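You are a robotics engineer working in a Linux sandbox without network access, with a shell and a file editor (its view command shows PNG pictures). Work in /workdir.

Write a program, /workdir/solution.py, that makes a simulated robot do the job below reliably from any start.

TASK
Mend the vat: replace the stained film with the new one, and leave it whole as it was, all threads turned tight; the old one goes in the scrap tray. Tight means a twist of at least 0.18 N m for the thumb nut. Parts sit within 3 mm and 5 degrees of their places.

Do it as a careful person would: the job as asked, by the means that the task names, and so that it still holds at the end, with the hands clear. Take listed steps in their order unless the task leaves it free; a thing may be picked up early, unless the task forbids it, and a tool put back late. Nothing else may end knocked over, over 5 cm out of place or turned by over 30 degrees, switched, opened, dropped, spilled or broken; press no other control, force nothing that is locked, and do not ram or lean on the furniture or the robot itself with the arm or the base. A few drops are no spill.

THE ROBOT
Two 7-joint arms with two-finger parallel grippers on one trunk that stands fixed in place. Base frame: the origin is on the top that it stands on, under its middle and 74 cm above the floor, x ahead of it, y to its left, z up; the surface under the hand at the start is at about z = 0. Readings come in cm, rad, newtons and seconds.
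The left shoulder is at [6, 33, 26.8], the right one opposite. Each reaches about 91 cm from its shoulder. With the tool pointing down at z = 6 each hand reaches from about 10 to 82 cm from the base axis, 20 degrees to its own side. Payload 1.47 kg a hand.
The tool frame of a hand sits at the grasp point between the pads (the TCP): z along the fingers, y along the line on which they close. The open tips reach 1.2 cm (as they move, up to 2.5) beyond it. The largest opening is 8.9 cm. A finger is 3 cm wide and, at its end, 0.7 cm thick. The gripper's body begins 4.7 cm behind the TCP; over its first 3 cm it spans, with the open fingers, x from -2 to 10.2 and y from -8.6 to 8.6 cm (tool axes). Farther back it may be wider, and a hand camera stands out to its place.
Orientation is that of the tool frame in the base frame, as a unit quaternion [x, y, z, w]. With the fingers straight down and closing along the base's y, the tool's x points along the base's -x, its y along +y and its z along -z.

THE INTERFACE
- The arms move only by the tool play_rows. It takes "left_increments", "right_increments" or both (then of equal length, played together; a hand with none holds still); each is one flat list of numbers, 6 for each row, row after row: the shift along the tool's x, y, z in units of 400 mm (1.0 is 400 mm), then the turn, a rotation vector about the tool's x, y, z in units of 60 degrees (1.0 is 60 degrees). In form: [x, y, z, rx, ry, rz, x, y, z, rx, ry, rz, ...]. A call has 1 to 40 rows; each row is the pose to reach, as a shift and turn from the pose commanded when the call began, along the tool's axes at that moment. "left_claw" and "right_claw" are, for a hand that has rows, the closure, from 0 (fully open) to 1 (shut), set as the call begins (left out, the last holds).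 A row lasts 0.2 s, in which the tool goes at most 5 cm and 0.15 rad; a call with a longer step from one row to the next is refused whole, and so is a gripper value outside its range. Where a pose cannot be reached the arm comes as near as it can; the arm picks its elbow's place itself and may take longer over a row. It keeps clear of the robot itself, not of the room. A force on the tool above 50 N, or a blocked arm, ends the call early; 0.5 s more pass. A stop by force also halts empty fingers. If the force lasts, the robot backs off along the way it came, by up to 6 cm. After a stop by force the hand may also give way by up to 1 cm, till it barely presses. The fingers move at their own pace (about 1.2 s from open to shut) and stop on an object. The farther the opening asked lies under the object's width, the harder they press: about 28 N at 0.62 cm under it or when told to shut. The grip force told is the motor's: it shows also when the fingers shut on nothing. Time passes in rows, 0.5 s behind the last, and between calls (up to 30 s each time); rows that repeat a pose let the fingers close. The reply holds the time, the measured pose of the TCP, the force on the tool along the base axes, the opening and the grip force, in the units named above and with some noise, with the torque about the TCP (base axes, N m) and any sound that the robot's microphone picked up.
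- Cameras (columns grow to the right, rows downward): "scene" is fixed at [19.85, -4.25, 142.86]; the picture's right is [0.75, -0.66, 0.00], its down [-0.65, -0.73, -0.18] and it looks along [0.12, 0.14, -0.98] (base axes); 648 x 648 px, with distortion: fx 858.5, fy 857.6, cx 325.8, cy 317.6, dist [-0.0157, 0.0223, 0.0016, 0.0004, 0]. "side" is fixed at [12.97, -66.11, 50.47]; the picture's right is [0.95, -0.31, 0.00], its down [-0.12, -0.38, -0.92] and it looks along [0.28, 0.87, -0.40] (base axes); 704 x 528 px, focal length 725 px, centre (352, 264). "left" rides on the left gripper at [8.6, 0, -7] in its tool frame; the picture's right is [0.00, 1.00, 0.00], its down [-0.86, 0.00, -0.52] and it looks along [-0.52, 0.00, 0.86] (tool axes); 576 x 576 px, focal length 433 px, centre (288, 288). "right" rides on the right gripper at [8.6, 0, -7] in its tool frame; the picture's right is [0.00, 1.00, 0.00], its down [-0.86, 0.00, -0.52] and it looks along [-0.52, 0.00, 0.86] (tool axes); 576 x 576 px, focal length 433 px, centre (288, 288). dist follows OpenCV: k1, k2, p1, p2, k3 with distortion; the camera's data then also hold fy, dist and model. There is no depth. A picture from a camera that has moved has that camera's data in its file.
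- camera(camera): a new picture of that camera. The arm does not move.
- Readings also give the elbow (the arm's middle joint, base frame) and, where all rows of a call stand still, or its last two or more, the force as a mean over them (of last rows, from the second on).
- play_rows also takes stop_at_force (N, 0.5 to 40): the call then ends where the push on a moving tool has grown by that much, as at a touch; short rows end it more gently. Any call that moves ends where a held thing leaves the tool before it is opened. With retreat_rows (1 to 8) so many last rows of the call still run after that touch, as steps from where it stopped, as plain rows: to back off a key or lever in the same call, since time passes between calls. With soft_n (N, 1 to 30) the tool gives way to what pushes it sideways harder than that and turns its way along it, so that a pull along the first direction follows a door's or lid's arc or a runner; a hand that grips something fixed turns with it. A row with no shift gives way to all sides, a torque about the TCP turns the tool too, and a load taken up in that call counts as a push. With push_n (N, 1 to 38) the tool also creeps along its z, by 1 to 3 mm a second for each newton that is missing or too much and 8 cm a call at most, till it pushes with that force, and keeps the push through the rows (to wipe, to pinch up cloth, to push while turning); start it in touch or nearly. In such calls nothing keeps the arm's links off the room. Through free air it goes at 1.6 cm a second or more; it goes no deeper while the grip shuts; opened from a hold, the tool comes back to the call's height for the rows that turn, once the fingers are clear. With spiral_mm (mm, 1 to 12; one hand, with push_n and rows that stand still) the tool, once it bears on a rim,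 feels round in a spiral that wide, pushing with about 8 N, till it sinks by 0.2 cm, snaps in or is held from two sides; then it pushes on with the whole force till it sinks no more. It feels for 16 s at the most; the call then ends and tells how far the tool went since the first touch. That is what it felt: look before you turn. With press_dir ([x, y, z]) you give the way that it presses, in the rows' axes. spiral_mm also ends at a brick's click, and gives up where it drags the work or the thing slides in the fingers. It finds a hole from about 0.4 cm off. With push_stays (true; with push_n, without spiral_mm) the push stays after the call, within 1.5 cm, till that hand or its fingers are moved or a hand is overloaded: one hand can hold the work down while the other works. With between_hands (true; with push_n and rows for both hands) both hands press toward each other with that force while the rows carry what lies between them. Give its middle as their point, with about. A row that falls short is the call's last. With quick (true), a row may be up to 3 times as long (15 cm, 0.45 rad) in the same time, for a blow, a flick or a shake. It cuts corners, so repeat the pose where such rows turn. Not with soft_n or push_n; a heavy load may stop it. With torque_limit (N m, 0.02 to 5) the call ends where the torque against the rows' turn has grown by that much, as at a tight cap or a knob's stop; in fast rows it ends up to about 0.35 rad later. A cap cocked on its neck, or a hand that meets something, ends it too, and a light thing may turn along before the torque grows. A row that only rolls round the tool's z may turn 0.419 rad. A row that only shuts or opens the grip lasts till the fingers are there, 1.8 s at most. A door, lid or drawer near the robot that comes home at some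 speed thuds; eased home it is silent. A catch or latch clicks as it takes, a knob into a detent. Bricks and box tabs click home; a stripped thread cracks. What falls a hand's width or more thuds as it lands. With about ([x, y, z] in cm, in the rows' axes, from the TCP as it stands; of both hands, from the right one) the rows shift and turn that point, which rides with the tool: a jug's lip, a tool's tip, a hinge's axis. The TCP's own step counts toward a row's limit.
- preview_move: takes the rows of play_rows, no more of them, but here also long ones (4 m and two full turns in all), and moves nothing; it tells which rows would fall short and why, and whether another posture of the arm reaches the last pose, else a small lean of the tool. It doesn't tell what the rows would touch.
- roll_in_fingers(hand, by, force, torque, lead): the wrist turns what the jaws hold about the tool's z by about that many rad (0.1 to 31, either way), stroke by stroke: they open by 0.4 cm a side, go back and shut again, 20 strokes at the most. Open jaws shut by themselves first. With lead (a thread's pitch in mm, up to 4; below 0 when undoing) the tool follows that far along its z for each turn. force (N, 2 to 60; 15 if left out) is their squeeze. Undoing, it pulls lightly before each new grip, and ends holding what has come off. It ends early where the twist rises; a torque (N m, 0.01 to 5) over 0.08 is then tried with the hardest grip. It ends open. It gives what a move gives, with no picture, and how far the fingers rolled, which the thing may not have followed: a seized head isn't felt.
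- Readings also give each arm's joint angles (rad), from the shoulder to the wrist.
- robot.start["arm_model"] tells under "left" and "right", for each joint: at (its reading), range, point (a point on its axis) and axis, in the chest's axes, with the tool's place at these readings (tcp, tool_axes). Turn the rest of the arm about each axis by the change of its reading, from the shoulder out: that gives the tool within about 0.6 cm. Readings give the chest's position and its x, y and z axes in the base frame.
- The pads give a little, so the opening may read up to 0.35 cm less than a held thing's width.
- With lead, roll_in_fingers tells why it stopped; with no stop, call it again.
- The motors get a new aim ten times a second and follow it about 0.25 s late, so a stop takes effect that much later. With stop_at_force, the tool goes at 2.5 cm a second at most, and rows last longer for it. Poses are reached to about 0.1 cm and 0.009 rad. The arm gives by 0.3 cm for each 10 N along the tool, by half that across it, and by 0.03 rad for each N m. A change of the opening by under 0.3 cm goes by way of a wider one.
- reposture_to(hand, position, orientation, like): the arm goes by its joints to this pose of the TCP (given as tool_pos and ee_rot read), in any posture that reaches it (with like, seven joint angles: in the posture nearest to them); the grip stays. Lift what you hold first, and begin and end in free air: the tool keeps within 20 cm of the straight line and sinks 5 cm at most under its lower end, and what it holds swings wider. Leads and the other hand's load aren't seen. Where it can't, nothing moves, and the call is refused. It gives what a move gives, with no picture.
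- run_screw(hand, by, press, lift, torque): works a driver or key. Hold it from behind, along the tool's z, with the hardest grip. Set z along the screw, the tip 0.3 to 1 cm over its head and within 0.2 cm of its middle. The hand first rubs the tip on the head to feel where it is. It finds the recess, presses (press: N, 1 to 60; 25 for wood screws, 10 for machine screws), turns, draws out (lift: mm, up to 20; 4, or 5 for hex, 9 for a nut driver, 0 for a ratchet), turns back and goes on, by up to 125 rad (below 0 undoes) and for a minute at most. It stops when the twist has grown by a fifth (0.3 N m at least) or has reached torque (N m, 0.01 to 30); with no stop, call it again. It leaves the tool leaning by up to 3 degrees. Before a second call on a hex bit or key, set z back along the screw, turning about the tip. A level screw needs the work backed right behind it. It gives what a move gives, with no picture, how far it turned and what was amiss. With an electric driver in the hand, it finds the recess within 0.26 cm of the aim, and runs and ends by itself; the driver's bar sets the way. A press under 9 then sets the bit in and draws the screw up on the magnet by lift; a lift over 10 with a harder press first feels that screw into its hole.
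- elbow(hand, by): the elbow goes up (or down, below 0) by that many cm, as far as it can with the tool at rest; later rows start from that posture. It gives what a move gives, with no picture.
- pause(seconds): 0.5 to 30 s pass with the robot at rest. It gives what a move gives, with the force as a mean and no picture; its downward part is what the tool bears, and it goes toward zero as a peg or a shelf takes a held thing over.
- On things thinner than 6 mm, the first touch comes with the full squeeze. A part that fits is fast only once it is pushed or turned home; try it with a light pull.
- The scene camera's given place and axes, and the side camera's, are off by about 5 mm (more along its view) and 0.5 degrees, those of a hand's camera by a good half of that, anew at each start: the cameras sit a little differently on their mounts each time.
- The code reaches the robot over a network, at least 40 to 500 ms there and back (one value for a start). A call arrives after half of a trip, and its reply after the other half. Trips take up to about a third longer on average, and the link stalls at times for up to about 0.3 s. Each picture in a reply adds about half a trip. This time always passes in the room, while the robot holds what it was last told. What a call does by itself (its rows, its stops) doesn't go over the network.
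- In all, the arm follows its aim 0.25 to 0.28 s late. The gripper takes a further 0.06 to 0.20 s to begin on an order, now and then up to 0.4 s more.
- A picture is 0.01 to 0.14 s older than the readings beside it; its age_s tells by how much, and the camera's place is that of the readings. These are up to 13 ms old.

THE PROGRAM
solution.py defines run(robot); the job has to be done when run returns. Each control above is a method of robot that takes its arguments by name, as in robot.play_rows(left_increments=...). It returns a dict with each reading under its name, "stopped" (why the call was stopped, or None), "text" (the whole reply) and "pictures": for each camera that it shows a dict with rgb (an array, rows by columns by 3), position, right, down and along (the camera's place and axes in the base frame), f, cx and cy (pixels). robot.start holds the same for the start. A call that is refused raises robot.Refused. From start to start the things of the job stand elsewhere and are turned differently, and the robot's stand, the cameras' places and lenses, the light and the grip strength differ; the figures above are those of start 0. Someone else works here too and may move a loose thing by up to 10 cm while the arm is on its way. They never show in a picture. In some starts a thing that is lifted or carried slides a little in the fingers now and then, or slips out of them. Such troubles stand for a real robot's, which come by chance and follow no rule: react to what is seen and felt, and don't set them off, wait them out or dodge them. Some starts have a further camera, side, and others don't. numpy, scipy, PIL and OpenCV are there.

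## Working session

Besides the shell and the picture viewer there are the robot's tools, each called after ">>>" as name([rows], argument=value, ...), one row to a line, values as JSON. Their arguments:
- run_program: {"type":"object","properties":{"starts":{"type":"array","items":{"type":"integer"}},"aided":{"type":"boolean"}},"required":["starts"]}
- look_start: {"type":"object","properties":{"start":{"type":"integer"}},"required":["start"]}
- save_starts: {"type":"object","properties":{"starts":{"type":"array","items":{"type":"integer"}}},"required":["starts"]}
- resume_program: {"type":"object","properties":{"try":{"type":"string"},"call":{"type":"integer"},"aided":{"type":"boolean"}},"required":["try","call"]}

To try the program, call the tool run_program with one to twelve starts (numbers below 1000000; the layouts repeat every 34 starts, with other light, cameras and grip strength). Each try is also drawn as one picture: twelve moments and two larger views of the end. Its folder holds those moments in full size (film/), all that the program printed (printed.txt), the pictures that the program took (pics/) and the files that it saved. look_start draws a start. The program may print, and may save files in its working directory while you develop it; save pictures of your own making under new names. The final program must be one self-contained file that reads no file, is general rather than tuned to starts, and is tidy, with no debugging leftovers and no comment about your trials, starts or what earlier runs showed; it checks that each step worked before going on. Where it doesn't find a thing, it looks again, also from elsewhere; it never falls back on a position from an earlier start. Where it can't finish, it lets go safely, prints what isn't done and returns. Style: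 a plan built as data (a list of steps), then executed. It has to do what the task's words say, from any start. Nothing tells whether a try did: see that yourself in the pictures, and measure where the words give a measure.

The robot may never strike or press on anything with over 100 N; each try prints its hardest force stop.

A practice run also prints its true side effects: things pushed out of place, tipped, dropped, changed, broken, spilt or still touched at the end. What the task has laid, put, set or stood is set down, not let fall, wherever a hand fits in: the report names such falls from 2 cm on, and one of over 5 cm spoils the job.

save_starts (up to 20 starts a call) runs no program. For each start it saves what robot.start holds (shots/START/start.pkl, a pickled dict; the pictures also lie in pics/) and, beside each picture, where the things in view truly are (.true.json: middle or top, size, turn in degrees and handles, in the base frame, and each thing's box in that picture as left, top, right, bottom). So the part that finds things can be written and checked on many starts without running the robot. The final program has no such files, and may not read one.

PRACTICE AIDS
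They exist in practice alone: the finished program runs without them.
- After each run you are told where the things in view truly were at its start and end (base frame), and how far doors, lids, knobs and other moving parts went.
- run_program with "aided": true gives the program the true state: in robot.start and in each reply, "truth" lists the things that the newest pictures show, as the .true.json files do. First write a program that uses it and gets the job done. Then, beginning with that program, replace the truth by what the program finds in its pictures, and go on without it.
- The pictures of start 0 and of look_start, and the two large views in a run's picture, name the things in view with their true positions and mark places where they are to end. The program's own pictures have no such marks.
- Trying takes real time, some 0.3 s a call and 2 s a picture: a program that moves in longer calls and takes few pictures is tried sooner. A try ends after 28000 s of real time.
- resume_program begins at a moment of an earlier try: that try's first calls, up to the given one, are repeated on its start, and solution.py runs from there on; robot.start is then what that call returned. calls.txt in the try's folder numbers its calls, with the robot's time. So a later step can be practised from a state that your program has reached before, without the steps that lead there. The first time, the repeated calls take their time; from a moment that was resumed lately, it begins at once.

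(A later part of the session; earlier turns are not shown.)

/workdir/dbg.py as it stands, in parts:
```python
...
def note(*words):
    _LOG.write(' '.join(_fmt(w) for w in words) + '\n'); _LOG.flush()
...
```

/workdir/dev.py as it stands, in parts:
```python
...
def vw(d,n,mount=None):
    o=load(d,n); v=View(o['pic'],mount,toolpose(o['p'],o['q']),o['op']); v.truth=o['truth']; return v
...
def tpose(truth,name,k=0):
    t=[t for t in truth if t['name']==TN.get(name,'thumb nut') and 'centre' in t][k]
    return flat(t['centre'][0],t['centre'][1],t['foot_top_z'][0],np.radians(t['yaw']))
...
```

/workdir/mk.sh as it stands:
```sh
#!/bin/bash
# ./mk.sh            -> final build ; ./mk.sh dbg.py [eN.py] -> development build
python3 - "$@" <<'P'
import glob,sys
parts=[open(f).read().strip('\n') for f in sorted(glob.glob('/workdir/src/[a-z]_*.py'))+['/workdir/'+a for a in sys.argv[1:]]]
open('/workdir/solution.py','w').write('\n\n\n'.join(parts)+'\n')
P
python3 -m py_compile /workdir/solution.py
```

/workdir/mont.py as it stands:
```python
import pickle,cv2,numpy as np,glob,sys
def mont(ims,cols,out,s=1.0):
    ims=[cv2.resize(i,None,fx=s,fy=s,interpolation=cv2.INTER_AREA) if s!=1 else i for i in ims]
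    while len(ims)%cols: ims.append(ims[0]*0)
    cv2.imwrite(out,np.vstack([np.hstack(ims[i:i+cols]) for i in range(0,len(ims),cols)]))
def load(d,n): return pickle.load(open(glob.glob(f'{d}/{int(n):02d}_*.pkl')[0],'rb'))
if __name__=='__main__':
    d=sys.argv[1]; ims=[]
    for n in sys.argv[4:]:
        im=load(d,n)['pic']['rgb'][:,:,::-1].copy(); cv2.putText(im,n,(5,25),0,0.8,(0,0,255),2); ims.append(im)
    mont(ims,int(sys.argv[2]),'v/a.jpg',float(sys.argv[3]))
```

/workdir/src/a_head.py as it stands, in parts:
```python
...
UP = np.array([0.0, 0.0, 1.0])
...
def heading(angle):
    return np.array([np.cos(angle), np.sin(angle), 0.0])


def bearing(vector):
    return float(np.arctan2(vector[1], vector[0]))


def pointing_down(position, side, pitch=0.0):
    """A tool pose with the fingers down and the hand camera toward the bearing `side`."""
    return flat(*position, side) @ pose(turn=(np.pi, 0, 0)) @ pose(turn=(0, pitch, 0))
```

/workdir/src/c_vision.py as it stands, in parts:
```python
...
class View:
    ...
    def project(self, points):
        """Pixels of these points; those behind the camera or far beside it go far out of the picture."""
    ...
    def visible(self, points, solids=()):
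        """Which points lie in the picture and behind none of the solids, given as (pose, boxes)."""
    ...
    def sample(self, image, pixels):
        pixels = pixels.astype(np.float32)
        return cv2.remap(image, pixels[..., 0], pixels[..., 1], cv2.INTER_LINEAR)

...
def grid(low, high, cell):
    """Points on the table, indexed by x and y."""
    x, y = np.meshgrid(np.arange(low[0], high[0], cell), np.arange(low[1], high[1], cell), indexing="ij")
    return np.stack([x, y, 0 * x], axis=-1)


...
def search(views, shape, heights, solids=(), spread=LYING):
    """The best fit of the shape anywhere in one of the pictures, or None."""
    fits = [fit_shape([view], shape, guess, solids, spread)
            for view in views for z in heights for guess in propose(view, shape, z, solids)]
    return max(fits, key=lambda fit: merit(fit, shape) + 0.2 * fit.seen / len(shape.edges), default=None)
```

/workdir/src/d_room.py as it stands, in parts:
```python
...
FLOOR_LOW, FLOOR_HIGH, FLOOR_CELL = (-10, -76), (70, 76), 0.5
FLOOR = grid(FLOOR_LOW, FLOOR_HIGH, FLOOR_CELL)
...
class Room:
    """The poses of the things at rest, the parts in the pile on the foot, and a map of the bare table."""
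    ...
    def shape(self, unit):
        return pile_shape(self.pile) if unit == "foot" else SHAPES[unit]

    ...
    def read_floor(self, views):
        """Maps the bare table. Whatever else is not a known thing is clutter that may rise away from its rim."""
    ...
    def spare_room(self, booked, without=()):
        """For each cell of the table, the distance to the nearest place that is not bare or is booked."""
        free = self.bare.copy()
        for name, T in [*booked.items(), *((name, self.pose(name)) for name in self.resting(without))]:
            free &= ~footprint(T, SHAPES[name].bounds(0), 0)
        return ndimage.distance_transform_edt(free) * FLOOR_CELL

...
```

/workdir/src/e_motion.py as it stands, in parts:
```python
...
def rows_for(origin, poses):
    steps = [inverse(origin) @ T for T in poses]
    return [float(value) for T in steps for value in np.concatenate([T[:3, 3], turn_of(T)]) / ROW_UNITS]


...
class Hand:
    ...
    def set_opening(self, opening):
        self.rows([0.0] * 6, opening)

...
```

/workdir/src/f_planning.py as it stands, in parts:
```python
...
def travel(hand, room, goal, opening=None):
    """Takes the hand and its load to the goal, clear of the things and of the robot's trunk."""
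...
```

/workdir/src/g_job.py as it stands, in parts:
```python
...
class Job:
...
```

```bash
cd /workdir && sed -i 's/| cut -c1/| sed -E "s\/^(\\[pic [0-9]+ [a-z]+\\]).*\/\\1\/;T;" | cut -c1/' lg.sh && cat > lg.sh <<'E'
#!/bin/bash
# lg.sh DIR from to : compact log (TR=1 keeps the truth)
awk -v a="$2" -v b="$3" 'BEGIN{on=(a=="")} {if(a!="" && $0 ~ a) on=1; if(on && b!="" && $0 ~ b && seen) exit; if(on){print; seen=1}}' $1/log.txt | sed -E 's/STOP stopped in row ([0-9]+) \((right|left) hand\): the force on the tool changed.*/TOUCH r\1/; s/ +$//; s/^ +//; s/, /,/g' | if [ -z "$TR" ]; then sed -E 's/^(\[pic [0-9]+ [a-z]+\]).*/\1/'; else cat; fi | cut -c1-${W:-230}
E
TR=1 ./lg.sh runs/011_start1 "STEP put on the new" | head -60; ./lg.sh runs/011_start4 "STEP take off the second" | head -30
```

```text
STEP put on the new film
367.2 r play16 claw=0.74 p [31.36,-35.95,11.71] psi -4.01 tilt 0.1 F [0.0,1.3,0.0] T [-0.01,0.0,-0.03] op 2.32/0 J [0.4,-0.6,0.3]
[pic 32 right] foot 22.7 -10.2 0.0 y-124; new 29.3 -40.0 0.0 y-4; seal 10.9 -56.1 0.0 y100; wall 36.1 -20.9 0.0 y-100; nut 35.1 1.0 0.0 y74; nut 18.1 1.0 0.0 y142; stained 34.3 15.7 0.4 y180
sight new film <29.27 -40.00 0.00 y176.0 t0.0> m0.94 n435 c0.98 1
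368.7 r play2  p [31.45,-35.83,8.94] psi -4.01 tilt 0.2 F [-0.9,0.4,0.1] T [0.01,0.01,-0.03] op 2.32/0 J [0.4,-0.7,0.3]
372.0 r play13 force=4.0 p [31.42,-35.85,2.75] psi -4.01 tilt 0.2 F [-0.3,0.7,0.1] T [-0.02,0.01,-0.02] op 2.32/0 J [0.5,-0.8,0.3]
373.1 r play2  p [31.36,-35.85,2.78] psi -4.01 tilt 0.4 F [0.2,0.2,0.5] T [0.01,0.04,0.01] op 2.32/0 J [0.5,-0.8,0.3]
374.6 r play1 claw=1.0 p [31.36,-35.85,2.78] psi -4.01 tilt 0.3 F [1.0,0.3,-0.1] T [0.03,-0.03,0.01] op 1.03/27 J [0.5,-0.8,0.3]
376.2 r play4 force=9.0 p [31.44,-35.83,4.75] psi -4.01 tilt 0.4 F [-0.3,0.4,-0.4] T [0.02,-0.02,0.0] op 1.03/28 J [0.5,-0.8,0.3]
[pic 33 right] foot 22.7 -10.2 0.0 y-124; new 29.3 -40.0 2.0 y-4; seal 10.9 -56.1 0.0 y100; wall 36.1 -20.9 0.0 y-100; nut 35.1 1.0 0.0 y74; nut 18.1 1.0 0.0 y142; stained 34.3 15.7 0.4 y180
held new film <29.37 -39.96 2.14 y176.0 t0.3> m0.80 n312 c0.98 (0.02 -0.01 -0.17 | 0.14 0.18 -0.04)
379.9 r play13  p [20.06,-6.1,9.36] psi 55.95 tilt 0.3 F [-0.8,-0.9,-0.7] T [0.03,0.03,0.01] op 1.03/27 J [1.4,-0.3,0.2]
[pic 34 right] foot 22.7 -10.2 0.0 y-124; new 22.6 -10.0 6.5 y56; seal 10.9 -56.1 0.0 y100; wall 36.1 -20.9 0.0 y-100; nut 35.1 1.0 0.0 y74; nut 18.1 1.0 0.0 y142; stained 34.3 15.7 0.4 y180; tray 34.6 14.5 0.0 y0
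held new film <22.61 -9.99 6.68 y-124.2 t0.3> m0.83 n327 c0.98 (-0.01 0.03 0.06 | -0.06 -0.08 0.16)
sight foot <22.76 -10.18 0.00 y56.1 t0.0> m0.75 n210 c0.61 2
TROUBLE the foot is not where it was
383.5 r play10 claw=0.0 p [22.0,-11.32,25.79] psi 53.94 tilt 26.0 F [0.1,-0.7,0.7] T [-0.01,0.0,-0.02] op 8.81/0 J [1.2,-0.2,0.3]
[pic 35 right] foot 22.7 -10.2 0.0 y-124; new 23.1 -10.6 2.0 y52 t9; seal 10.9 -56.1 0.0 y100; wall 36.1 -20.9 0.0 y-100; nut 35.1 1.0 0.0 y74; nut 18.1 1.0 0.0 y142; stained 34.3 15.7 0.4 y180; tray 34.6 14.5 0.0 y0
sight foot <22.71 -9.58 0.00 y53.7 t0.0> m0.35 n415 c0.33 2
388.1 r play14 claw=0.0 p [23.59,-10.8,29.67] psi 139.33 tilt 25.5 F [1.0,0.3,0.0] T [0.02,0.02,-0.02] op 8.81/0 J [1.9,-0.8,-1.1]
[pic 36 right] foot 22.7 -10.2 0.0 y-124; new 23.1 -10.6 2.0 y52 t9; seal 10.9 -56.1 0.0 y100; wall 36.1 -20.9 0.0 y-100; nut 35.1 1.0 0.0 y74; nut 18.1 1.0 0.0 y142; stained 34.3 15.7 0.4 y180; tray 34.6 14.5 0.0 y0
sight foot <23.06 -9.51 0.00 y54.4 t0.0> m0.36 n538 c0.40 2
394.4 r play23 claw=0.0 p [22.01,-9.79,29.85] psi -25.19 tilt 25.5 F [-0.1,-1.0,-0.6] T [0.01,0.0,-0.01] op 8.81/0 J [1.0,0.2,1.7]
395.8 r play3 claw=0.0 p [21.93,-9.77,29.82] psi -32.28 tilt 25.5 F [0.3,-0.1,0.1] T [0.02,0.01,-0.01] op 8.81/0 J [1.0,0.2,1.8]
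[pic 37 right] foot 22.7 -10.2 0.0 y-124; new 23.1 -10.6 2.0 y52 t9; seal 10.9 -56.1 0.0 y100; wall 36.1 -20.9 0.0 y-100; nut 35.1 1.0 0.0 y74; nut 18.1 1.0 0.0 y142; stained 34.3 15.7 0.4 y180; tray 34.6 14.5 0.0 y0
sight foot <33.52 12.04 0.00 y0.0 t0.0> m0.78 n121 c0.67 2
400.0 r play11 claw=0.94 p [38.73,-33.86,35.59] psi 0.11 tilt 5.6 F [0.5,-0.2,0.0] T [-0.01,0.01,-0.02] op 0.56/0 J [1.1,-0.7,0.5]
[pic 38 right] foot 22.7 -10.2 0.0 y-124; new 23.1 -10.6 2.0 y52 t9; seal 10.9 -56.1 0.0 y100; wall 36.1 -20.9 0.0 y-100; nut 35.1 1.0 0.0 y74; nut 18.1 1.0 0.0 y142; stained 34.3 15.7 0.4 y180
spot foot <22.78 -10.16 -0.14 y56.1 t0.0> m0.82 n508 c0.61
403.9 r play10  p [22.03,-52.04,29.97] psi -57.23 tilt 0.4 F [-1.0,0.3,0.6] T [-0.01,-0.01,-0.03] op 0.56/0 J [0.4,-0.7,1.0]
406.6 l play10 claw=0.94 p [38.65,33.89,35.37] psi 0.22 tilt 5.7 F [0.5,0.2,0.6] T [0.01,-0.03,0.01] op 0.57/0 J [0.1,-0.1,0.0]
[pic 39 left] foot 22.7 -10.2 0.0 y-124; new 23.1 -10.6 2.0 y52 t9; seal 10.9 -56.1 0.0 y100; wall 36.1 -20.9 0.0 y-100; nut 35.1 1.0 0.0 y74; nut 18.1 1.0 0.0 y142; stained 34.3 15.7 0.4 y180
spot foot <0.69 -2.52 -0.07 y99.8 t0.0> m0.47 n343 c0.42
410.3 l play9 claw=0.94 p [38.8,11.03,35.4] psi -0.11 tilt 5.7 F [0.0,-0.7,-0.6] T [-0.02,-0.05,0.01] op 0.57/0 J [0.2,0.4,0.5]
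[pic 40 left] foot 22.7 -10.2 0.0 y-124; new 23.1 -10.6 2.0 y52 t9; seal 10.9 -56.1 0.0 y100; wall 36.1 -20.9 0.0 y-100; nut 35.1 1.0 0.0 y74; nut 18.1 1.0 0.0 y142; stained 34.3 15.7 0.4 y180; tray 34.6 14.5 0.0 y0
spot foot <23.09 -10.44 0.45 y58.1 t0.0> m0.60 n610 c0.36
415.2 l play15  p [22.11,52.1,30.08] psi 57.23 tilt 0.2 F [0.4,0.6,-0.2] T [-0.05,0.02,-0.02] op 0.57/0 J [-0.3,-0.4,0.5]
418.9 r play15 claw=0.94 p [39.11,-10.93,35.58] psi -0.11 tilt 6.1 F [-0.2,-1.0,1.4] T [-0.02,-0.04,0.03] op 0.56/0 J [1.2,-0.4,0.8]
[pic 41 right] foot 22.7 -10.2 0.0 y-124; new 23.1 -10.6 2.0 y52 t9; seal 10.9 -56.1 0.0 y100; wall 36.1 -20.9 0.0 y-100; nut 35.1 1.0 0.0 y74; nut 18.1 1.0 0.0 y142; stained 34.3 15.7 0.4 y180; tray 34.6 14.5 0.0 y0
spot foot <23.12 -10.27 0.27 y56.5 t0.0> m0.59 n482 c0.61
423.6 r play14 claw=0.94 p [38.55,-50.27,35.36] psi -0.11 tilt 5.5 F [-0.4,0.0,-0.1] T [0.0,-0.02,-0.05] op 0.56/0 J [0.9,-0.8,0.1]
[pic 42 right] foot 22.7 -10.2 0.0 y-124; new 23.1 -10.6 2.0 y52 t9; seal 10.9 -56.1 0.0 y100; wall 36.1 -20.9 0.0 y-100; nut 35.1 1.0 0.0 y74; nut 18.1 1.0 0.0 y142; stained 34.3 15.7 0.4 y180
spot foot <45.74 -63.82 -0.16 y88.4 t0.0> m0.34 n615 c0.20
427.2 r play10  p [22.1,-52.02,30.07] psi -57.39 tilt 0.2 F [-0.8,-0.2,-0.7] T [0.02,0.04,-0.01] op 0.56/0 J [0.2,-0.6,0.9]
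430.0 l play10 claw=0.94 p [38.82,50.01,35.53] psi 0.01 tilt 5.5 F [-0.2,-0.7,-1.0] T [-0.02,0.0,-0.01] op 0.57/0 J [0.1,-0.5,-0.3]
[pic 43 left] foot 22.7 -10.2 0.0 y-124; new 23.1 -10.6 2.0 y52 t9; seal 10.9 -56.1 0.0 y100; wall 36.1 -20.9 0.0 y-100; nut 35.1 1.0 0.0 y74; nut 18.1 1.0 0.0 y142; stained 34.3 15.7 0.4 y180
spot foot <22.43 71.22 0.17 y0.1 t0.0> m0.31 n609 c0.20
TROUBLE the foot is nowhere to be seen
432.1 l play1 claw=0.74 p [38.8,50.01,35.52] psi 0.13 tilt 5.5 F [0.2,-0.1,0.7] T [0.0,0.01,0.0] op 2.30/0 J [0.1,-0.5,-0.3]
433.2 l play2  p [38.8,50.01,35.52] psi 0.13 tilt 5.5 F [-0.4,0.1,0.1] T [0.02,0.0,-0.01] op 2.30/0 J [0.1,-0.5,-0.3]
436.0 l play10  p [22.06,51.9,29.9] psi 57.13 tilt 0.1 F [-0.1,0.6,-0.2] T [-0.01,0.03,-0.01] op 2.30/0 J [-0.3,-0.4,0.5]
440.8 r play18 claw=0.0 p [21.83,-11.12,25.91] psi 53.65 tilt 25.9 F [-0.2,0.3,-0.5] T [0.0,-0.01,-0.01] op 8.90/0 J [1.3,-0.3,0.3]
[pic 44 right] foot 22.7 -10.2 0.0 y-124; new 23.1 -10.6 2.0 y52 t9; seal 10.9 -56.1 0.0 y100; wall 36.1 -20.9 0.0 y-100; nut 35.1 1.0 0.0 y74; nut 18.1 1.0 0.0 y142; stained 34.3 15.7 0.4 y180; tray 34.6 14.5 0.0 y0
sight foot <22.70 -9.55 0.00 y53.5 t0.0> m0.36 n415 c0.26 2
445.2 r play14 claw=0.0 p [23.6,-10.72,29.81] psi 139.63 tilt 25.9 F [0.1,-0.4,-0.7] T [0.0,0.01,0.03] op 8.90/0 J [1.9,-0.9,-1.0]
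[pic 45 right] foot 22.7 -10.2 0.0 y-124; new 23.1 -10.6 2.0 y52 t9; seal 10.9 -56.1 0.0 y100; wall 36.1 -20.9 0.0 y-100; nut 35.1 1.0 0.0 y74; nut 18.1 1.0 0.0 y142; stained 34.3 15.7 0.4 y180; tray 34.6 14.5 0.0 y0
sight foot <22.36 -10.65 0.00 y55.0 t0.0> m0.41 n547 c0.29 2
451.5 r play23 claw=0.0 p [22.19,-9.68,29.64] psi -25.07 tilt 26.1 F [0.4,-0.2,-0.6] T [-0.03,0.02,0.02] op 8.90/0 J [1.0,0.2,1.7]
452.8 r play3 claw=0.0 p [22.1,-9.65,29.63] psi -32.09 tilt 26.0 F [0.5,-0.2,-0.2] T [-0.02,-0.03,0.02] op 8.90/0 J [1.0,0.2,1.8]
[pic 46 right] foot 22.7 -10.2 0.0 y-124; new 23.1 -10.6 2.0 y52 t9; seal 10.9 -56.1 0.0 y100; wall 36.1 -20.9 0.0 y-100; nut 35.1 1.0 0.0 y74; nut 18.1 1.0 0.0 y142; stained 34.3 15.7 0.4 y180; tray 34.6 14.5 0.0 y0
STEP take off the second nut
booked {second nut <32.00 -16.00 0.00 y0.0 t0.0>}
sweep second nut 57.24 left [-2.9,2.9]
175.3 r play19  p [21.58,-51.88,29.99] psi -57.64 tilt 0.1 F [-0.2,-1.2,0.0] T [0.02,0.01,-0.01] op 8.88/0 J [-0.0,-0.5,0.7]
181.0 l play22 claw=0.55 p [21.12,-10.04,17.16] psi 49.59 tilt 17.0 F [0.1,0.5,-0.5] T [0.06,0.01,-0.02] op 3.98/0 J [-0.5,1.7,1.8]
[pic 15 left]
calibrate <21.48 -9.85 -0.43 y68.8 t0.0> m0.58 n1230 c0.67
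185.7 l play11 claw=0.55 p [26.45,-11.39,17.91] psi -10.55 tilt 0.1 F [-0.5,-0.1,-0.4] T [0.03,0.02,0.0] op 3.98/0 J [-0.8,1.9,0.7]
[pic 16 left]
calibrate <21.18 -9.97 -0.65 y67.3 t0.0> m0.91 n1207 c0.90
190.3 l play11 claw=0.55 p [21.82,-11.88,25.87] psi -70.61 tilt 17.0 F [0.1,0.1,0.1] T [-0.01,-0.03,0.01] op 3.98/0 J [0.2,0.9,-0.3]
[pic 17 left]
calibrate <21.36 -10.32 -0.52 y67.6 t0.0> m0.81 n1316 c0.74
195.4 l play11 claw=0.55 p [23.71,-7.57,13.48] psi -130.53 tilt 31.6 F [0.6,-0.2,-0.2] T [0.0,0.04,0.01] op 3.98/0 J [0.5,0.5,-1.9]
[pic 18 left]
calibrate <21.00 -10.41 -0.59 y67.3 t0.0> m0.91 n1046 c0.82
200.2 l play11 claw=0.55 p [18.91,-9.92,18.77] psi 168.92 tilt 11.4 F [-0.3,-0.6,-0.7] T [-0.04,-0.01,0.0] op 3.98/0 J [0.6,0.6,-2.2]
[pic 19 left]
calibrate <20.83 -9.91 -0.13 y67.9 t0.0> m0.61 n1232 c0.68
mount left [0.047,0.315,-0.627] [-0.001,0.002,0.003] <21.17 -10.08 0.04 y67.0 t0.1> [0.934,0.855,0.928,0.878]
205.5 l play10 claw=0.55 p [18.18,-15.04,17.94] psi -157.59 tilt 4.5 F [0.2,1.2,-0.5] T [0.03,-0.01,-0.02] op 3.98/0 J [0.7,0.6,-1.4]  ['left hand out of reach,approached as far as the arm can: row 6 (row 6: the arm would meet the
TROUBLE the left hand did not arrive: it fell short
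206.7 l play1 claw=0.41 p [18.19,-15.04,17.93] psi -157.59 tilt 4.5 F [0.3,1.4,0.7] T [0.02,-0.02,0.02] op 5.30/0 J [0.7,0.6,-1.4]
207.7 l play2  p [18.19,-15.04,17.93] psi -157.59 tilt 4.5 F [-0.2,-0.2,-0.6] T [0.0,0.0,-0.01] op 5.30/0 J [0.7,0.6,-1.4]
sweep second nut 17.24 left [-2.9,2.9]
209.1 l play6 claw=0.55 p [18.19,-15.04,17.92] psi -157.59 tilt 4.5 F [0.0,0.2,0.5] T [0.01,-0.01,-0.03] op 3.98/0 J [0.7,0.6,-1.4]  ['left hand out of reach,approached as far as the arm can: row 1 (row 1: the arm would meet the o
TROUBLE the left hand did not arrive: it fell short
210.3 l play1 claw=0.41 p [18.19,-15.04,17.92] psi -157.59 tilt 4.5 F [-0.2,0.6,-0.1] T [-0.03,0.03,0.03] op 5.31/0 J [0.7,0.6,-1.4]
211.4 l play2  p [18.19,-15.04,17.92] psi -157.59 tilt 4.5 F [0.6,0.4,0.8] T [0.0,0.01,0.02] op 5.31/0 J [0.7,0.6,-1.4]
sweep second nut 17.24 left [-2.9,2.9]
```

```bash
cd /workdir && grep "out of reach" runs/011_start4/log.txt | head -2 | cut -c1-700; python3 mont.py runs/011_start32 3 0.75 13 35 11 && cp v/a.jpg v/b.jpg; python3 mont.py runs/011_start1 3 0.75 34 38 33 && python3 -c "
import cv2,numpy as np
cv2.imwrite('v/a.jpg',np.vstack([cv2.imread('v/b.jpg'),cv2.imread('v/a.jpg')]))"; ls runs/011_start4/film
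```

```text
     205.5 l play10 claw=0.55 p [18.18, -15.04, 17.94] psi -157.59 tilt 4.5 F [0.2, 1.2, -0.5] T [0.03, -0.01, -0.02] op 3.98/0 J [0.7, 0.6, -1.4]  ['left hand out of reach, approached as far as the arm can: row 6 (row 6: the arm would meet the other arm; short by 1.3 cm and 0.157 rad)']
     209.1 l play6 claw=0.55 p [18.19, -15.04, 17.92] psi -157.59 tilt 4.5 F [0.0, 0.2, 0.5] T [0.01, -0.01, -0.03] op 3.98/0 J [0.7, 0.6, -1.4]  ['left hand out of reach, approached as far as the arm can: row 1 (row 1: the arm would meet the other arm; short by 0.8 cm and 0.105 rad)']
00_0s.png
01_13s.png
02_45s.png
03_60s.png
04_74s.png
05_91s.png
06_119s.png
07_139s.png
08_157s.png
09_175s.png
10_200s.png
11_217s.png
```

View /workdir/v/a.jpg

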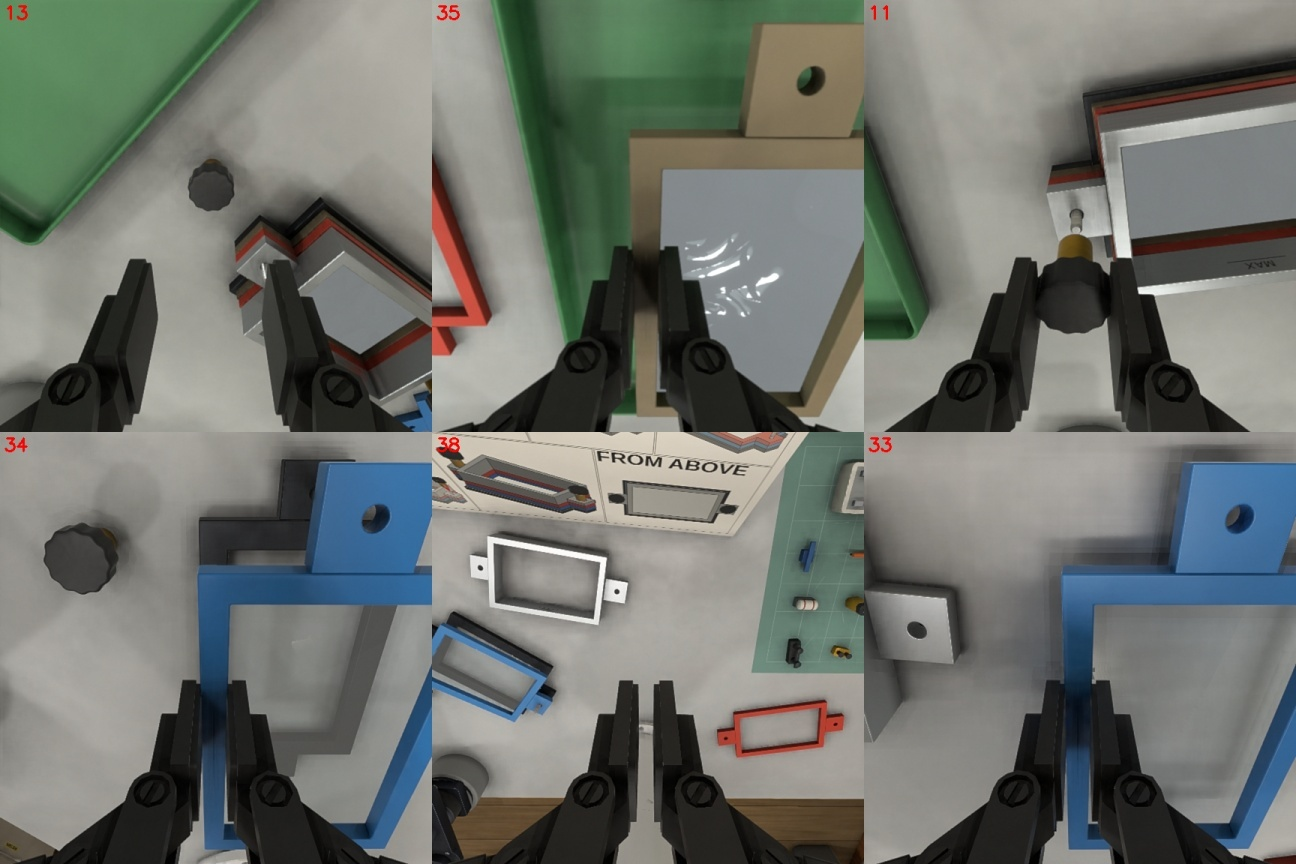

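View /workdir/runs/011_start4/film.png

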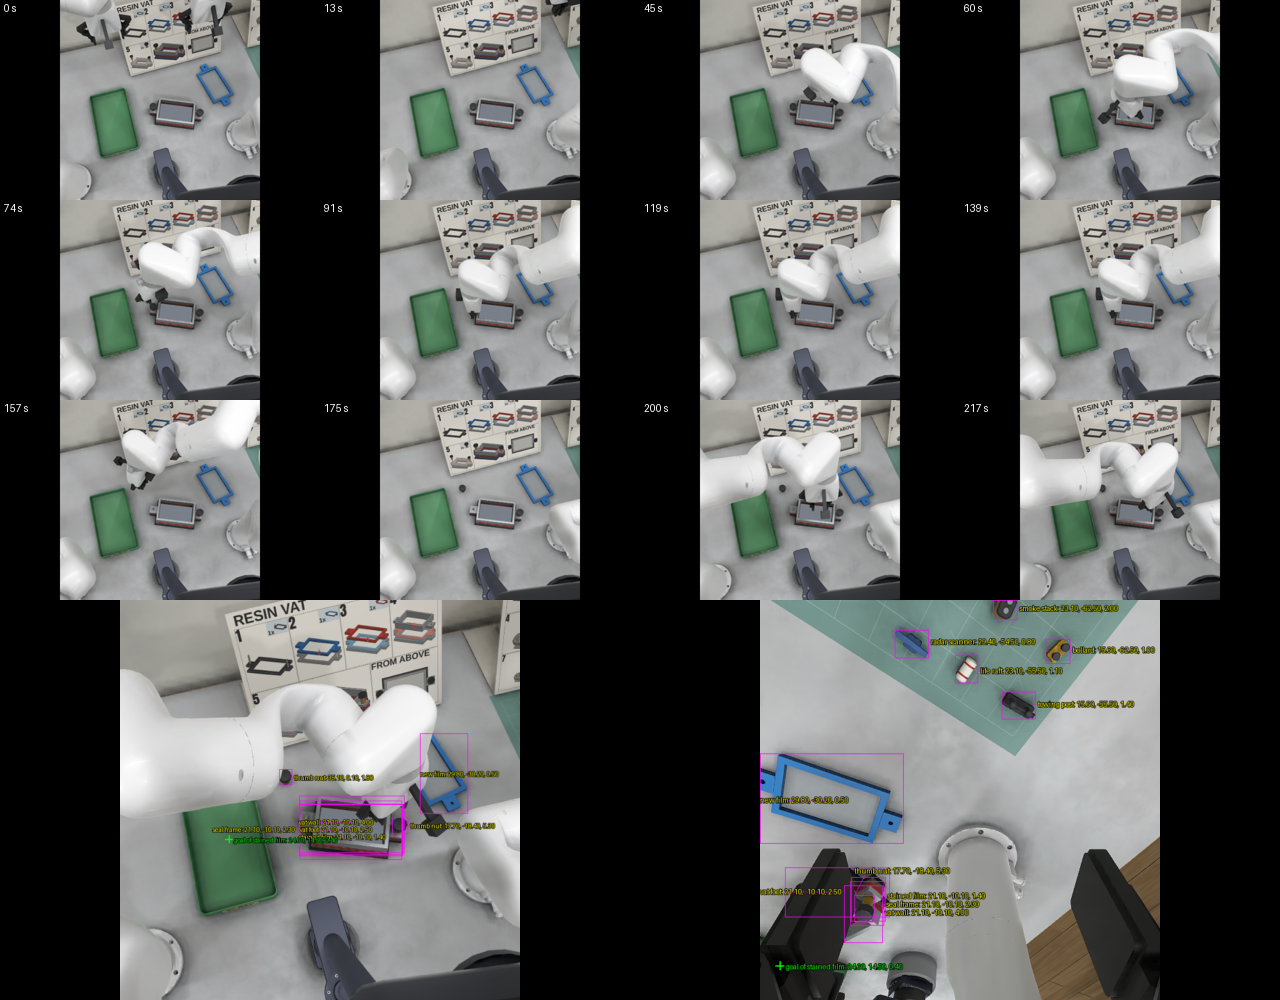

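```bash
cd /workdir && grep -l preview e*.py; grep -h -i "preview\|would" runs/00*/printed.txt | cut -c1-420 | sort | uniq | shuf -n 12 --random-source=solution.py; tail -12 runs/011_start4/calls.txt | cut -c1-150; grep -n preview e*.py | head
```

```text
e4.py
-90 0.7101893424987793 right hand would fall short: row 9, 10, 11, 12 (row 9: joint 4 at its end (1 is at the shoulder); short by 0.9 cm and 0.0 rad; no clear posture reaches the last pose from here)
0 0.4424464702606201 right hand would fall short: row 8, 9, 10, 11, 12 (row 8: the arm would meet the robot's body; short by 1.0 cm and 0.0 rad; no clear posture reaches the last pose from here)
-170 1.0231168270111084 right hand would fall short: row 9, 10, 11, 12 (row 9: joint 4 at its end (1 is at the shoulder); short by 1.0 cm and 0.0 rad; no clear posture reaches the last pose from here; it does with the tool turned by [-0.052, 0.262, 0.0] rad about the base axes)
66 200.2 s play_rows
67 200.3 s camera
68 205.5 s play_rows
69 206.7 s play_rows
70 207.7 s play_rows
71 209.1 s play_rows
72 210.3 s play_rows
73 211.4 s play_rows
74 212.8 s play_rows
75 214.1 s play_rows
76 215.1 s play_rows
77 216.5 s play_rows
e4.py:10:    r = A.r.preview_move(**{A.n + '_increments': [float(v) for v in rows]})
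```

```bash
cd /workdir && cat > e8.py <<'E'
def run(robot):
    job = Job(robot); h = job.hands['left']; import time
    h.set_opening(4.0)
    travel(h, job.room, pointing_down((26, -12, 16), -1.2))
    def pv(poses):
        t=time.time(); r = robot.preview_move(**{h.name + '_increments': rows_for(h.pose, poses)}); return r, time.time()-t
    r,t = pv([h.pose]); print({k: v for k, v in r.items() if k != 'pictures'}, t)
    out = open('pv.txt', 'w')
    for x, y in [(17.6, -18.5), (20, -20), (22, -24), (15, -14), (14, -8), (12, 0), (14, 0), (16, 0), (18,0), (14, 8), (19, 19), (21, 19), (24, 22)]:
        for z in (8.3,):
            away = bearing(np.array([x, y, 0]) - h.base)
            for sign in (1, -1):
                ps = [pointing_down((x, y, z), away + sign * a) for a in np.arange(0, 3.0, 0.1)]
                r, t = pv(ps); print(x, y, z, sign, '%.1f' % t, r['text'][:330], file=out)
E
./mk.sh dbg.py e8.py
```

```text
(no output)
```

>>> resume_program(try="011_start4", call=60)

```text
start 4: the program ran to its end; ended at 191 s after 29 calls; force stops 0; side effects: none; picture: runs/012_start4/film.png
truly, at the start (base frame, cm): vat foot middle [21.2, -10.2, 2.5], turned -113.0 degrees; new film middle [29.8, -30.2, 0.5], turned 10.0 degrees; seal frame middle [21.2, -10.2, 2.2], turned -113.0 degrees; vat wall middle [21.2, -10.2, 4.0], turned -113.0 degrees; thumb nut middle [24.7, -1.9, 5.3], turned -113.0 degrees; thumb nut middle [17.6, -18.5, 5.3], turned -113.0 degrees; stained film middle [21.2, -10.2, 1.4], turned -113.0 degrees; scrap tray top [24.6, 14.5, 0.4], turned 0.0 degrees; vat leaflet middle [53.3, -17.2, 13.3], turned -88.0 degrees; scrap tray middle [24.6, 14.5, 1.3], turned 0.0 degrees; radar scanner middle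 [29.4, -54.5, 0.8], turned -93.0 degrees
truly, at the end (base frame, cm): vat foot middle [21.2, -10.1, 2.5], turned -113.0 degrees; new film middle [29.8, -30.2, 0.5], turned 10.0 degrees; seal frame middle [21.2, -10.1, 2.3], turned -113.0 degrees; vat wall middle [21.2, -10.1, 4.0], turned -113.0 degrees; thumb nut middle [35.1, 0.1, 1.8], turned 83.0 degrees; thumb nut middle [17.7, -18.4, 5.3], turned -113.0 degrees; stained film middle [21.2, -10.1, 1.4], turned -113.0 degrees; scrap tray top [24.6, 14.5, 0.4], turned 0.0 degrees; vat leaflet middle [53.3, -17.2, 13.3], turned -88.0 degrees; life raft middle [23.1, -55.5, 1.1], turned -92.0 degrees; towing post middle [15.6, -55.5, 1.4], turned -86.0 degrees; smoke stack middle [23.1, -62.5, 2.0], turned -81.0 degrees; radar scanner middle [29.4, -54.5, 0.8], turned -93.0 degrees; scrap tray middle [24.6, 14.5, 1.3], turned 0.0 degrees; bollard middle [15.6, -62.5, 1.0], turned -102.0 degrees; crane jib middle [29.7, -62.7, 1.2], turned -92.0 degrees
{'stopped': None, 'text': 'every row is in reach', 'every row is in reach': ''} 0.1598067283630371
```

```bash
cd /workdir && sed -E 's/left hand would fall short: //; s/row ([0-9]+)(, [0-9]+)*, ([0-9]+) /rows \1-\3 /' runs/012_start4/pv.txt | cut -c1-220
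```

```text
17.6 -18.5 8.3 1 0.3 every row is in reach
17.6 -18.5 8.3 -1 0.2 every row is in reach
20 -20 8.3 1 0.3 every row is in reach
20 -20 8.3 -1 0.2 every row is in reach
22 -24 8.3 1 0.2 every row is in reach
22 -24 8.3 -1 0.2 every row is in reach
15 -14 8.3 1 0.3 every row is in reach
15 -14 8.3 -1 0.2 every row is in reach
14 -8 8.3 1 0.3 every row is in reach
14 -8 8.3 -1 0.3 every row is in reach
12 0 8.3 1 0.2 every row is in reach
12 0 8.3 -1 0.2 every row is in reach
14 0 8.3 1 0.3 every row is in reach
14 0 8.3 -1 0.2 every row is in reach
16 0 8.3 1 0.2 every row is in reach
16 0 8.3 -1 0.2 every row is in reach
18 0 8.3 1 0.3 every row is in reach
18 0 8.3 -1 0.2 every row is in reach
14 8 8.3 1 0.2 every row is in reach
14 8 8.3 -1 0.2 every row is in reach
19 19 8.3 1 1.7 rows 11-30 (row 11: the arm would meet the robot's body; short by 0.0 cm and 0.052 rad; another posture of the arm reaches the last pose)
19 19 8.3 -1 0.4 rows 3-11 (row 3: the arm would meet the robot's body; short by 0.0 cm and 0.052 rad; another posture of the arm reaches the last pose)
21 19 8.3 1 0.8 rows 28-29 (row 28: the arm would meet the robot's body; short by 0.0 cm and 0.192 rad; another posture of the arm reaches the last pose)
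21 19 8.3 -1 0.4 every row is in reach
24 22 8.3 1 0.7 rows 26-29 (row 26: the arm would meet the robot's body; short by 0.0 cm and 0.384 rad; another posture of the arm reaches the last pose)
24 22 8.3 -1 0.4 every row is in reach
```

```bash
cd /workdir && cat > e8.py <<'E'
def run(robot):
    import re
    job = Job(robot); h = job.hands['left']; o = job.hands['right']
    h.set_opening(4.0)
    def pv(h, poses):
        t = robot.preview_move(**{h.name + '_increments': rows_for(h.pose, poses)})['text']
        m = re.search(r'\(row (\d+): ([^;]*);', t)
        return (int(m.group(1)) - 1, m.group(2)[-14:]) if m else (len(poses) - 1, 'ok')
    out = open('pv.txt', 'w')
    ds = np.arange(30, 12, -0.5)
    travel(h, job.room, pointing_down((26, -12, 16), -1.9))
    for b in (35, 60, 80):
        for off in (0, 0.5, 1.0, 1.6):
            line = []
            for z in (4, 8, 12, 16, 20, 26):
                u = heading(np.radians(b))
                i, why = pv(h, [pointing_down(o.base + d * u + z * UP, np.radians(b) + np.pi + off) for d in ds])
                line.append('%.1f%s' % (ds[i], why[-3:]))
            print('other', b, off, *line, file=out)
    travel(h, job.room, pointing_down((30, 15, 16), -0.6))
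    for b in (-55, -20):
        for w in (-2.9, -2.5, -2, -1.2, 0, 1.2, 2, 2.5, 2.9):
            line = []
            for z in (4, 8, 12, 16, 20, 26):
                u = heading(np.radians(b))
                pre = [pointing_down(h.base + 30 * u + z * UP, np.radians(b) + w * k) for k in (0.33, 0.66)]
                i, why = pv(h, pre + [pointing_down(h.base + d * u + z * UP, np.radians(b) + w) for d in ds])
                line.append('%.1f%s' % (ds[max(0, i - 2)], why[-3:]))
            print('own', b, w, *line, file=out)
E
./mk.sh dbg.py e8.py
```

```text
(no output)
```

>>> resume_program(try="011_start4", call=60)

```text
start 4: the program ran to its end; ended at 213 s after 183 calls; force stops 0; side effects: none; picture: runs/013_start4/film.png
truly, at the start (base frame, cm): vat foot middle [21.2, -10.2, 2.5], turned -113.0 degrees; new film middle [29.8, -30.2, 0.5], turned 10.0 degrees; seal frame middle [21.2, -10.2, 2.2], turned -113.0 degrees; vat wall middle [21.2, -10.2, 4.0], turned -113.0 degrees; thumb nut middle [24.7, -1.9, 5.3], turned -113.0 degrees; thumb nut middle [17.6, -18.5, 5.3], turned -113.0 degrees; stained film middle [21.2, -10.2, 1.4], turned -113.0 degrees; scrap tray top [24.6, 14.5, 0.4], turned 0.0 degrees; vat leaflet middle [53.3, -17.2, 13.3], turned -88.0 degrees; scrap tray middle [24.6, 14.5, 1.3], turned 0.0 degrees; radar scanner middle [29.4, -54.5, 0.8], turned -93.0 degrees
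truly, at the end (base frame, cm): vat foot middle [21.2, -10.1, 2.5], turned -113.0 degrees; new film middle [29.8, -30.2, 0.5], turned 10.0 degrees; seal frame middle [21.2, -10.1, 2.3], turned -113.0 degrees; vat wall middle [21.2, -10.1, 4.0], turned -113.0 degrees; thumb nut middle [35.1, 0.1, 1.8], turned 83.0 degrees; thumb nut middle [17.7, -18.4, 5.3], turned -113.0 degrees; stained film middle [21.2, -10.1, 1.4], turned -113.0 degrees; scrap tray top [24.6, 14.5, 0.4], turned 0.0 degrees; scrap tray middle [24.6, 14.5, 1.3], turned 0.0 degrees; life raft middle [23.1, -55.5, 1.1], turned -92.0 degrees; towing post middle [15.6, -55.5, 1.4], turned -86.0 degrees; smoke stack middle [23.1, -62.5, 2.0], turned -81.0 degrees; radar scanner middle [29.4, -54.5, 0.8], turned -93.0 degrees; bollard middle [15.6, -62.5, 1.0], turned -102.0 degrees; crane jib middle [29.7, -62.7, 1.2], turned -92.0 degrees; crane post middle [15.6, -69.5, 2.2], turned -101.0 degrees
```

```bash
cd /workdir && cat runs/013_start4/pv.txt
```

```text
other 35 0 17.5ody 17.0ody 17.0arm 18.5arm 18.5arm 12.5ok
other 35 0.5 16.0ody 15.5ody 15.0arm 15.0arm 15.0arm 12.5ok
other 35 1.0 13.0arm 13.5arm 13.0arm 13.0arm 14.5arm 13.0arm
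other 35 1.6 15.5arm 13.5arm 13.0arm 13.0arm 14.5arm 12.5arm
other 60 0 17.0ody 16.5ody 16.5arm 22.0arm 21.5arm 13.5arm
other 60 0.5 15.5arm 15.5arm 16.0arm 16.5arm 16.5arm 15.0arm
other 60 1.0 15.5arm 16.5arm 16.5arm 16.5arm 18.5arm 16.5arm
other 60 1.6 15.5arm 16.0arm 16.0arm 16.5arm 17.5arm 15.0arm
other 80 0 17.0arm 17.0arm 19.5arm 23.5arm 23.5arm 18.5arm
other 80 0.5 17.0arm 17.0arm 17.0arm 19.0arm 19.5arm 16.5arm
other 80 1.0 17.0arm 17.5arm 18.0arm 18.5arm 19.0arm 18.5arm
other 80 1.6 17.0arm 18.0arm 18.5arm 18.0arm 20.0arm 18.5arm
own -55 -2.9 30.0er) 30.0er) 30.0er) 30.0er) 30.0er) 30.0er)
own -55 -2.5 20.0ody 19.0ody 15.5ody 13.5ody 14.0ody 12.5ok
own -55 -2 19.5ody 18.5ody 15.5ody 12.5ok 13.0ody 12.5ok
own -55 -1.2 20.0ody 18.5ody 15.5ody 12.5ody 12.5ok 12.5ok
own -55 0 20.0ody 18.5ody 15.5ody 12.5ok 12.5ok 12.5ok
own -55 1.2 20.0ody 18.5ody 15.5ody 12.5ok 13.0ody 12.5ok
own -55 2 20.0ody 18.5ody 15.0ody 12.5ody 12.5ody 12.5ok
own -55 2.5 20.5ody 18.5ody 15.0ody 15.0ody 15.5ody 12.5ok
own -55 2.9 20.0er) 18.5er) 16.5ody 16.0ody 16.5ody 12.5ok
own -20 -2.9 22.0ody 21.0ody 17.0ody 15.5ody 16.0ody 12.5ok
own -20 -2.5 21.0ody 20.0ody 15.5ody 13.0ody 13.5ody 12.5ok
own -20 -2 20.0ody 19.5ody 15.0ody 12.5ok 13.5ody 13.0ody
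own -20 -1.2 20.0ody 18.5ody 15.5ody 12.5ody 12.5ok 12.5ok
own -20 0 20.0ody 18.5ody 15.5ody 12.5ok 12.5ok 12.5ok
own -20 1.2 20.0ody 18.5ody 15.5ody 12.5ok 12.5ody 12.5ok
own -20 2 20.0ody 18.5ody 15.5ody 12.5ody 13.0ody 12.5ok
own -20 2.5 20.0ody 19.0ody 15.0ody 15.5ody 16.0ody 12.5ok
own -20 2.9 23.0ody 21.5ody 18.5ody 21.0ody 22.0ody 13.0ody
```

```bash
cd /workdir && cat > t10.py <<'E'
from dev import *
ims=[]
for d in sys.argv[1:]:
    vs=[vw(d,n) for n in range(1,5 if glob.glob(d+'/04_*') else 4)]; tr=sum([v.truth for v in vs],[])
    room=Room([(6,33,0),(6,-33,0)])
    for u in ('foot','new film','tray'): room.note(u,tpose(tr,u))
    room.read_floor(vs)
    top=np.zeros(FLOOR.shape[:2]+(3,),np.float32); G=grid(FLOOR_LOW,FLOOR_HIGH,0.25); top=np.zeros(G.shape,np.float32)
    for v in vs:
        vis=v.visible(G.reshape(-1,3)).reshape(G.shape[:2]); top[vis]=v.sample(v.image,v.project(G))[vis]
    sp=cv2.resize(room.spare_room({}).astype(np.float32),G.shape[1::-1])
    top[sp>2]*=(0.6,1.0,0.6)
    im=top.astype(np.uint8)[::-1,::-1,::-1].copy(); cv2.putText(im,d[-7:],(5,20),0,0.7,(0,0,255),2); ims.append(im)
mont(ims,2,'v/a.jpg')
E
python3 t10.py runs/011_start4 runs/011_start1 runs/010_start0 runs/010_start8 runs/010_start13 runs/010_start21
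```

```text
(no output)
```

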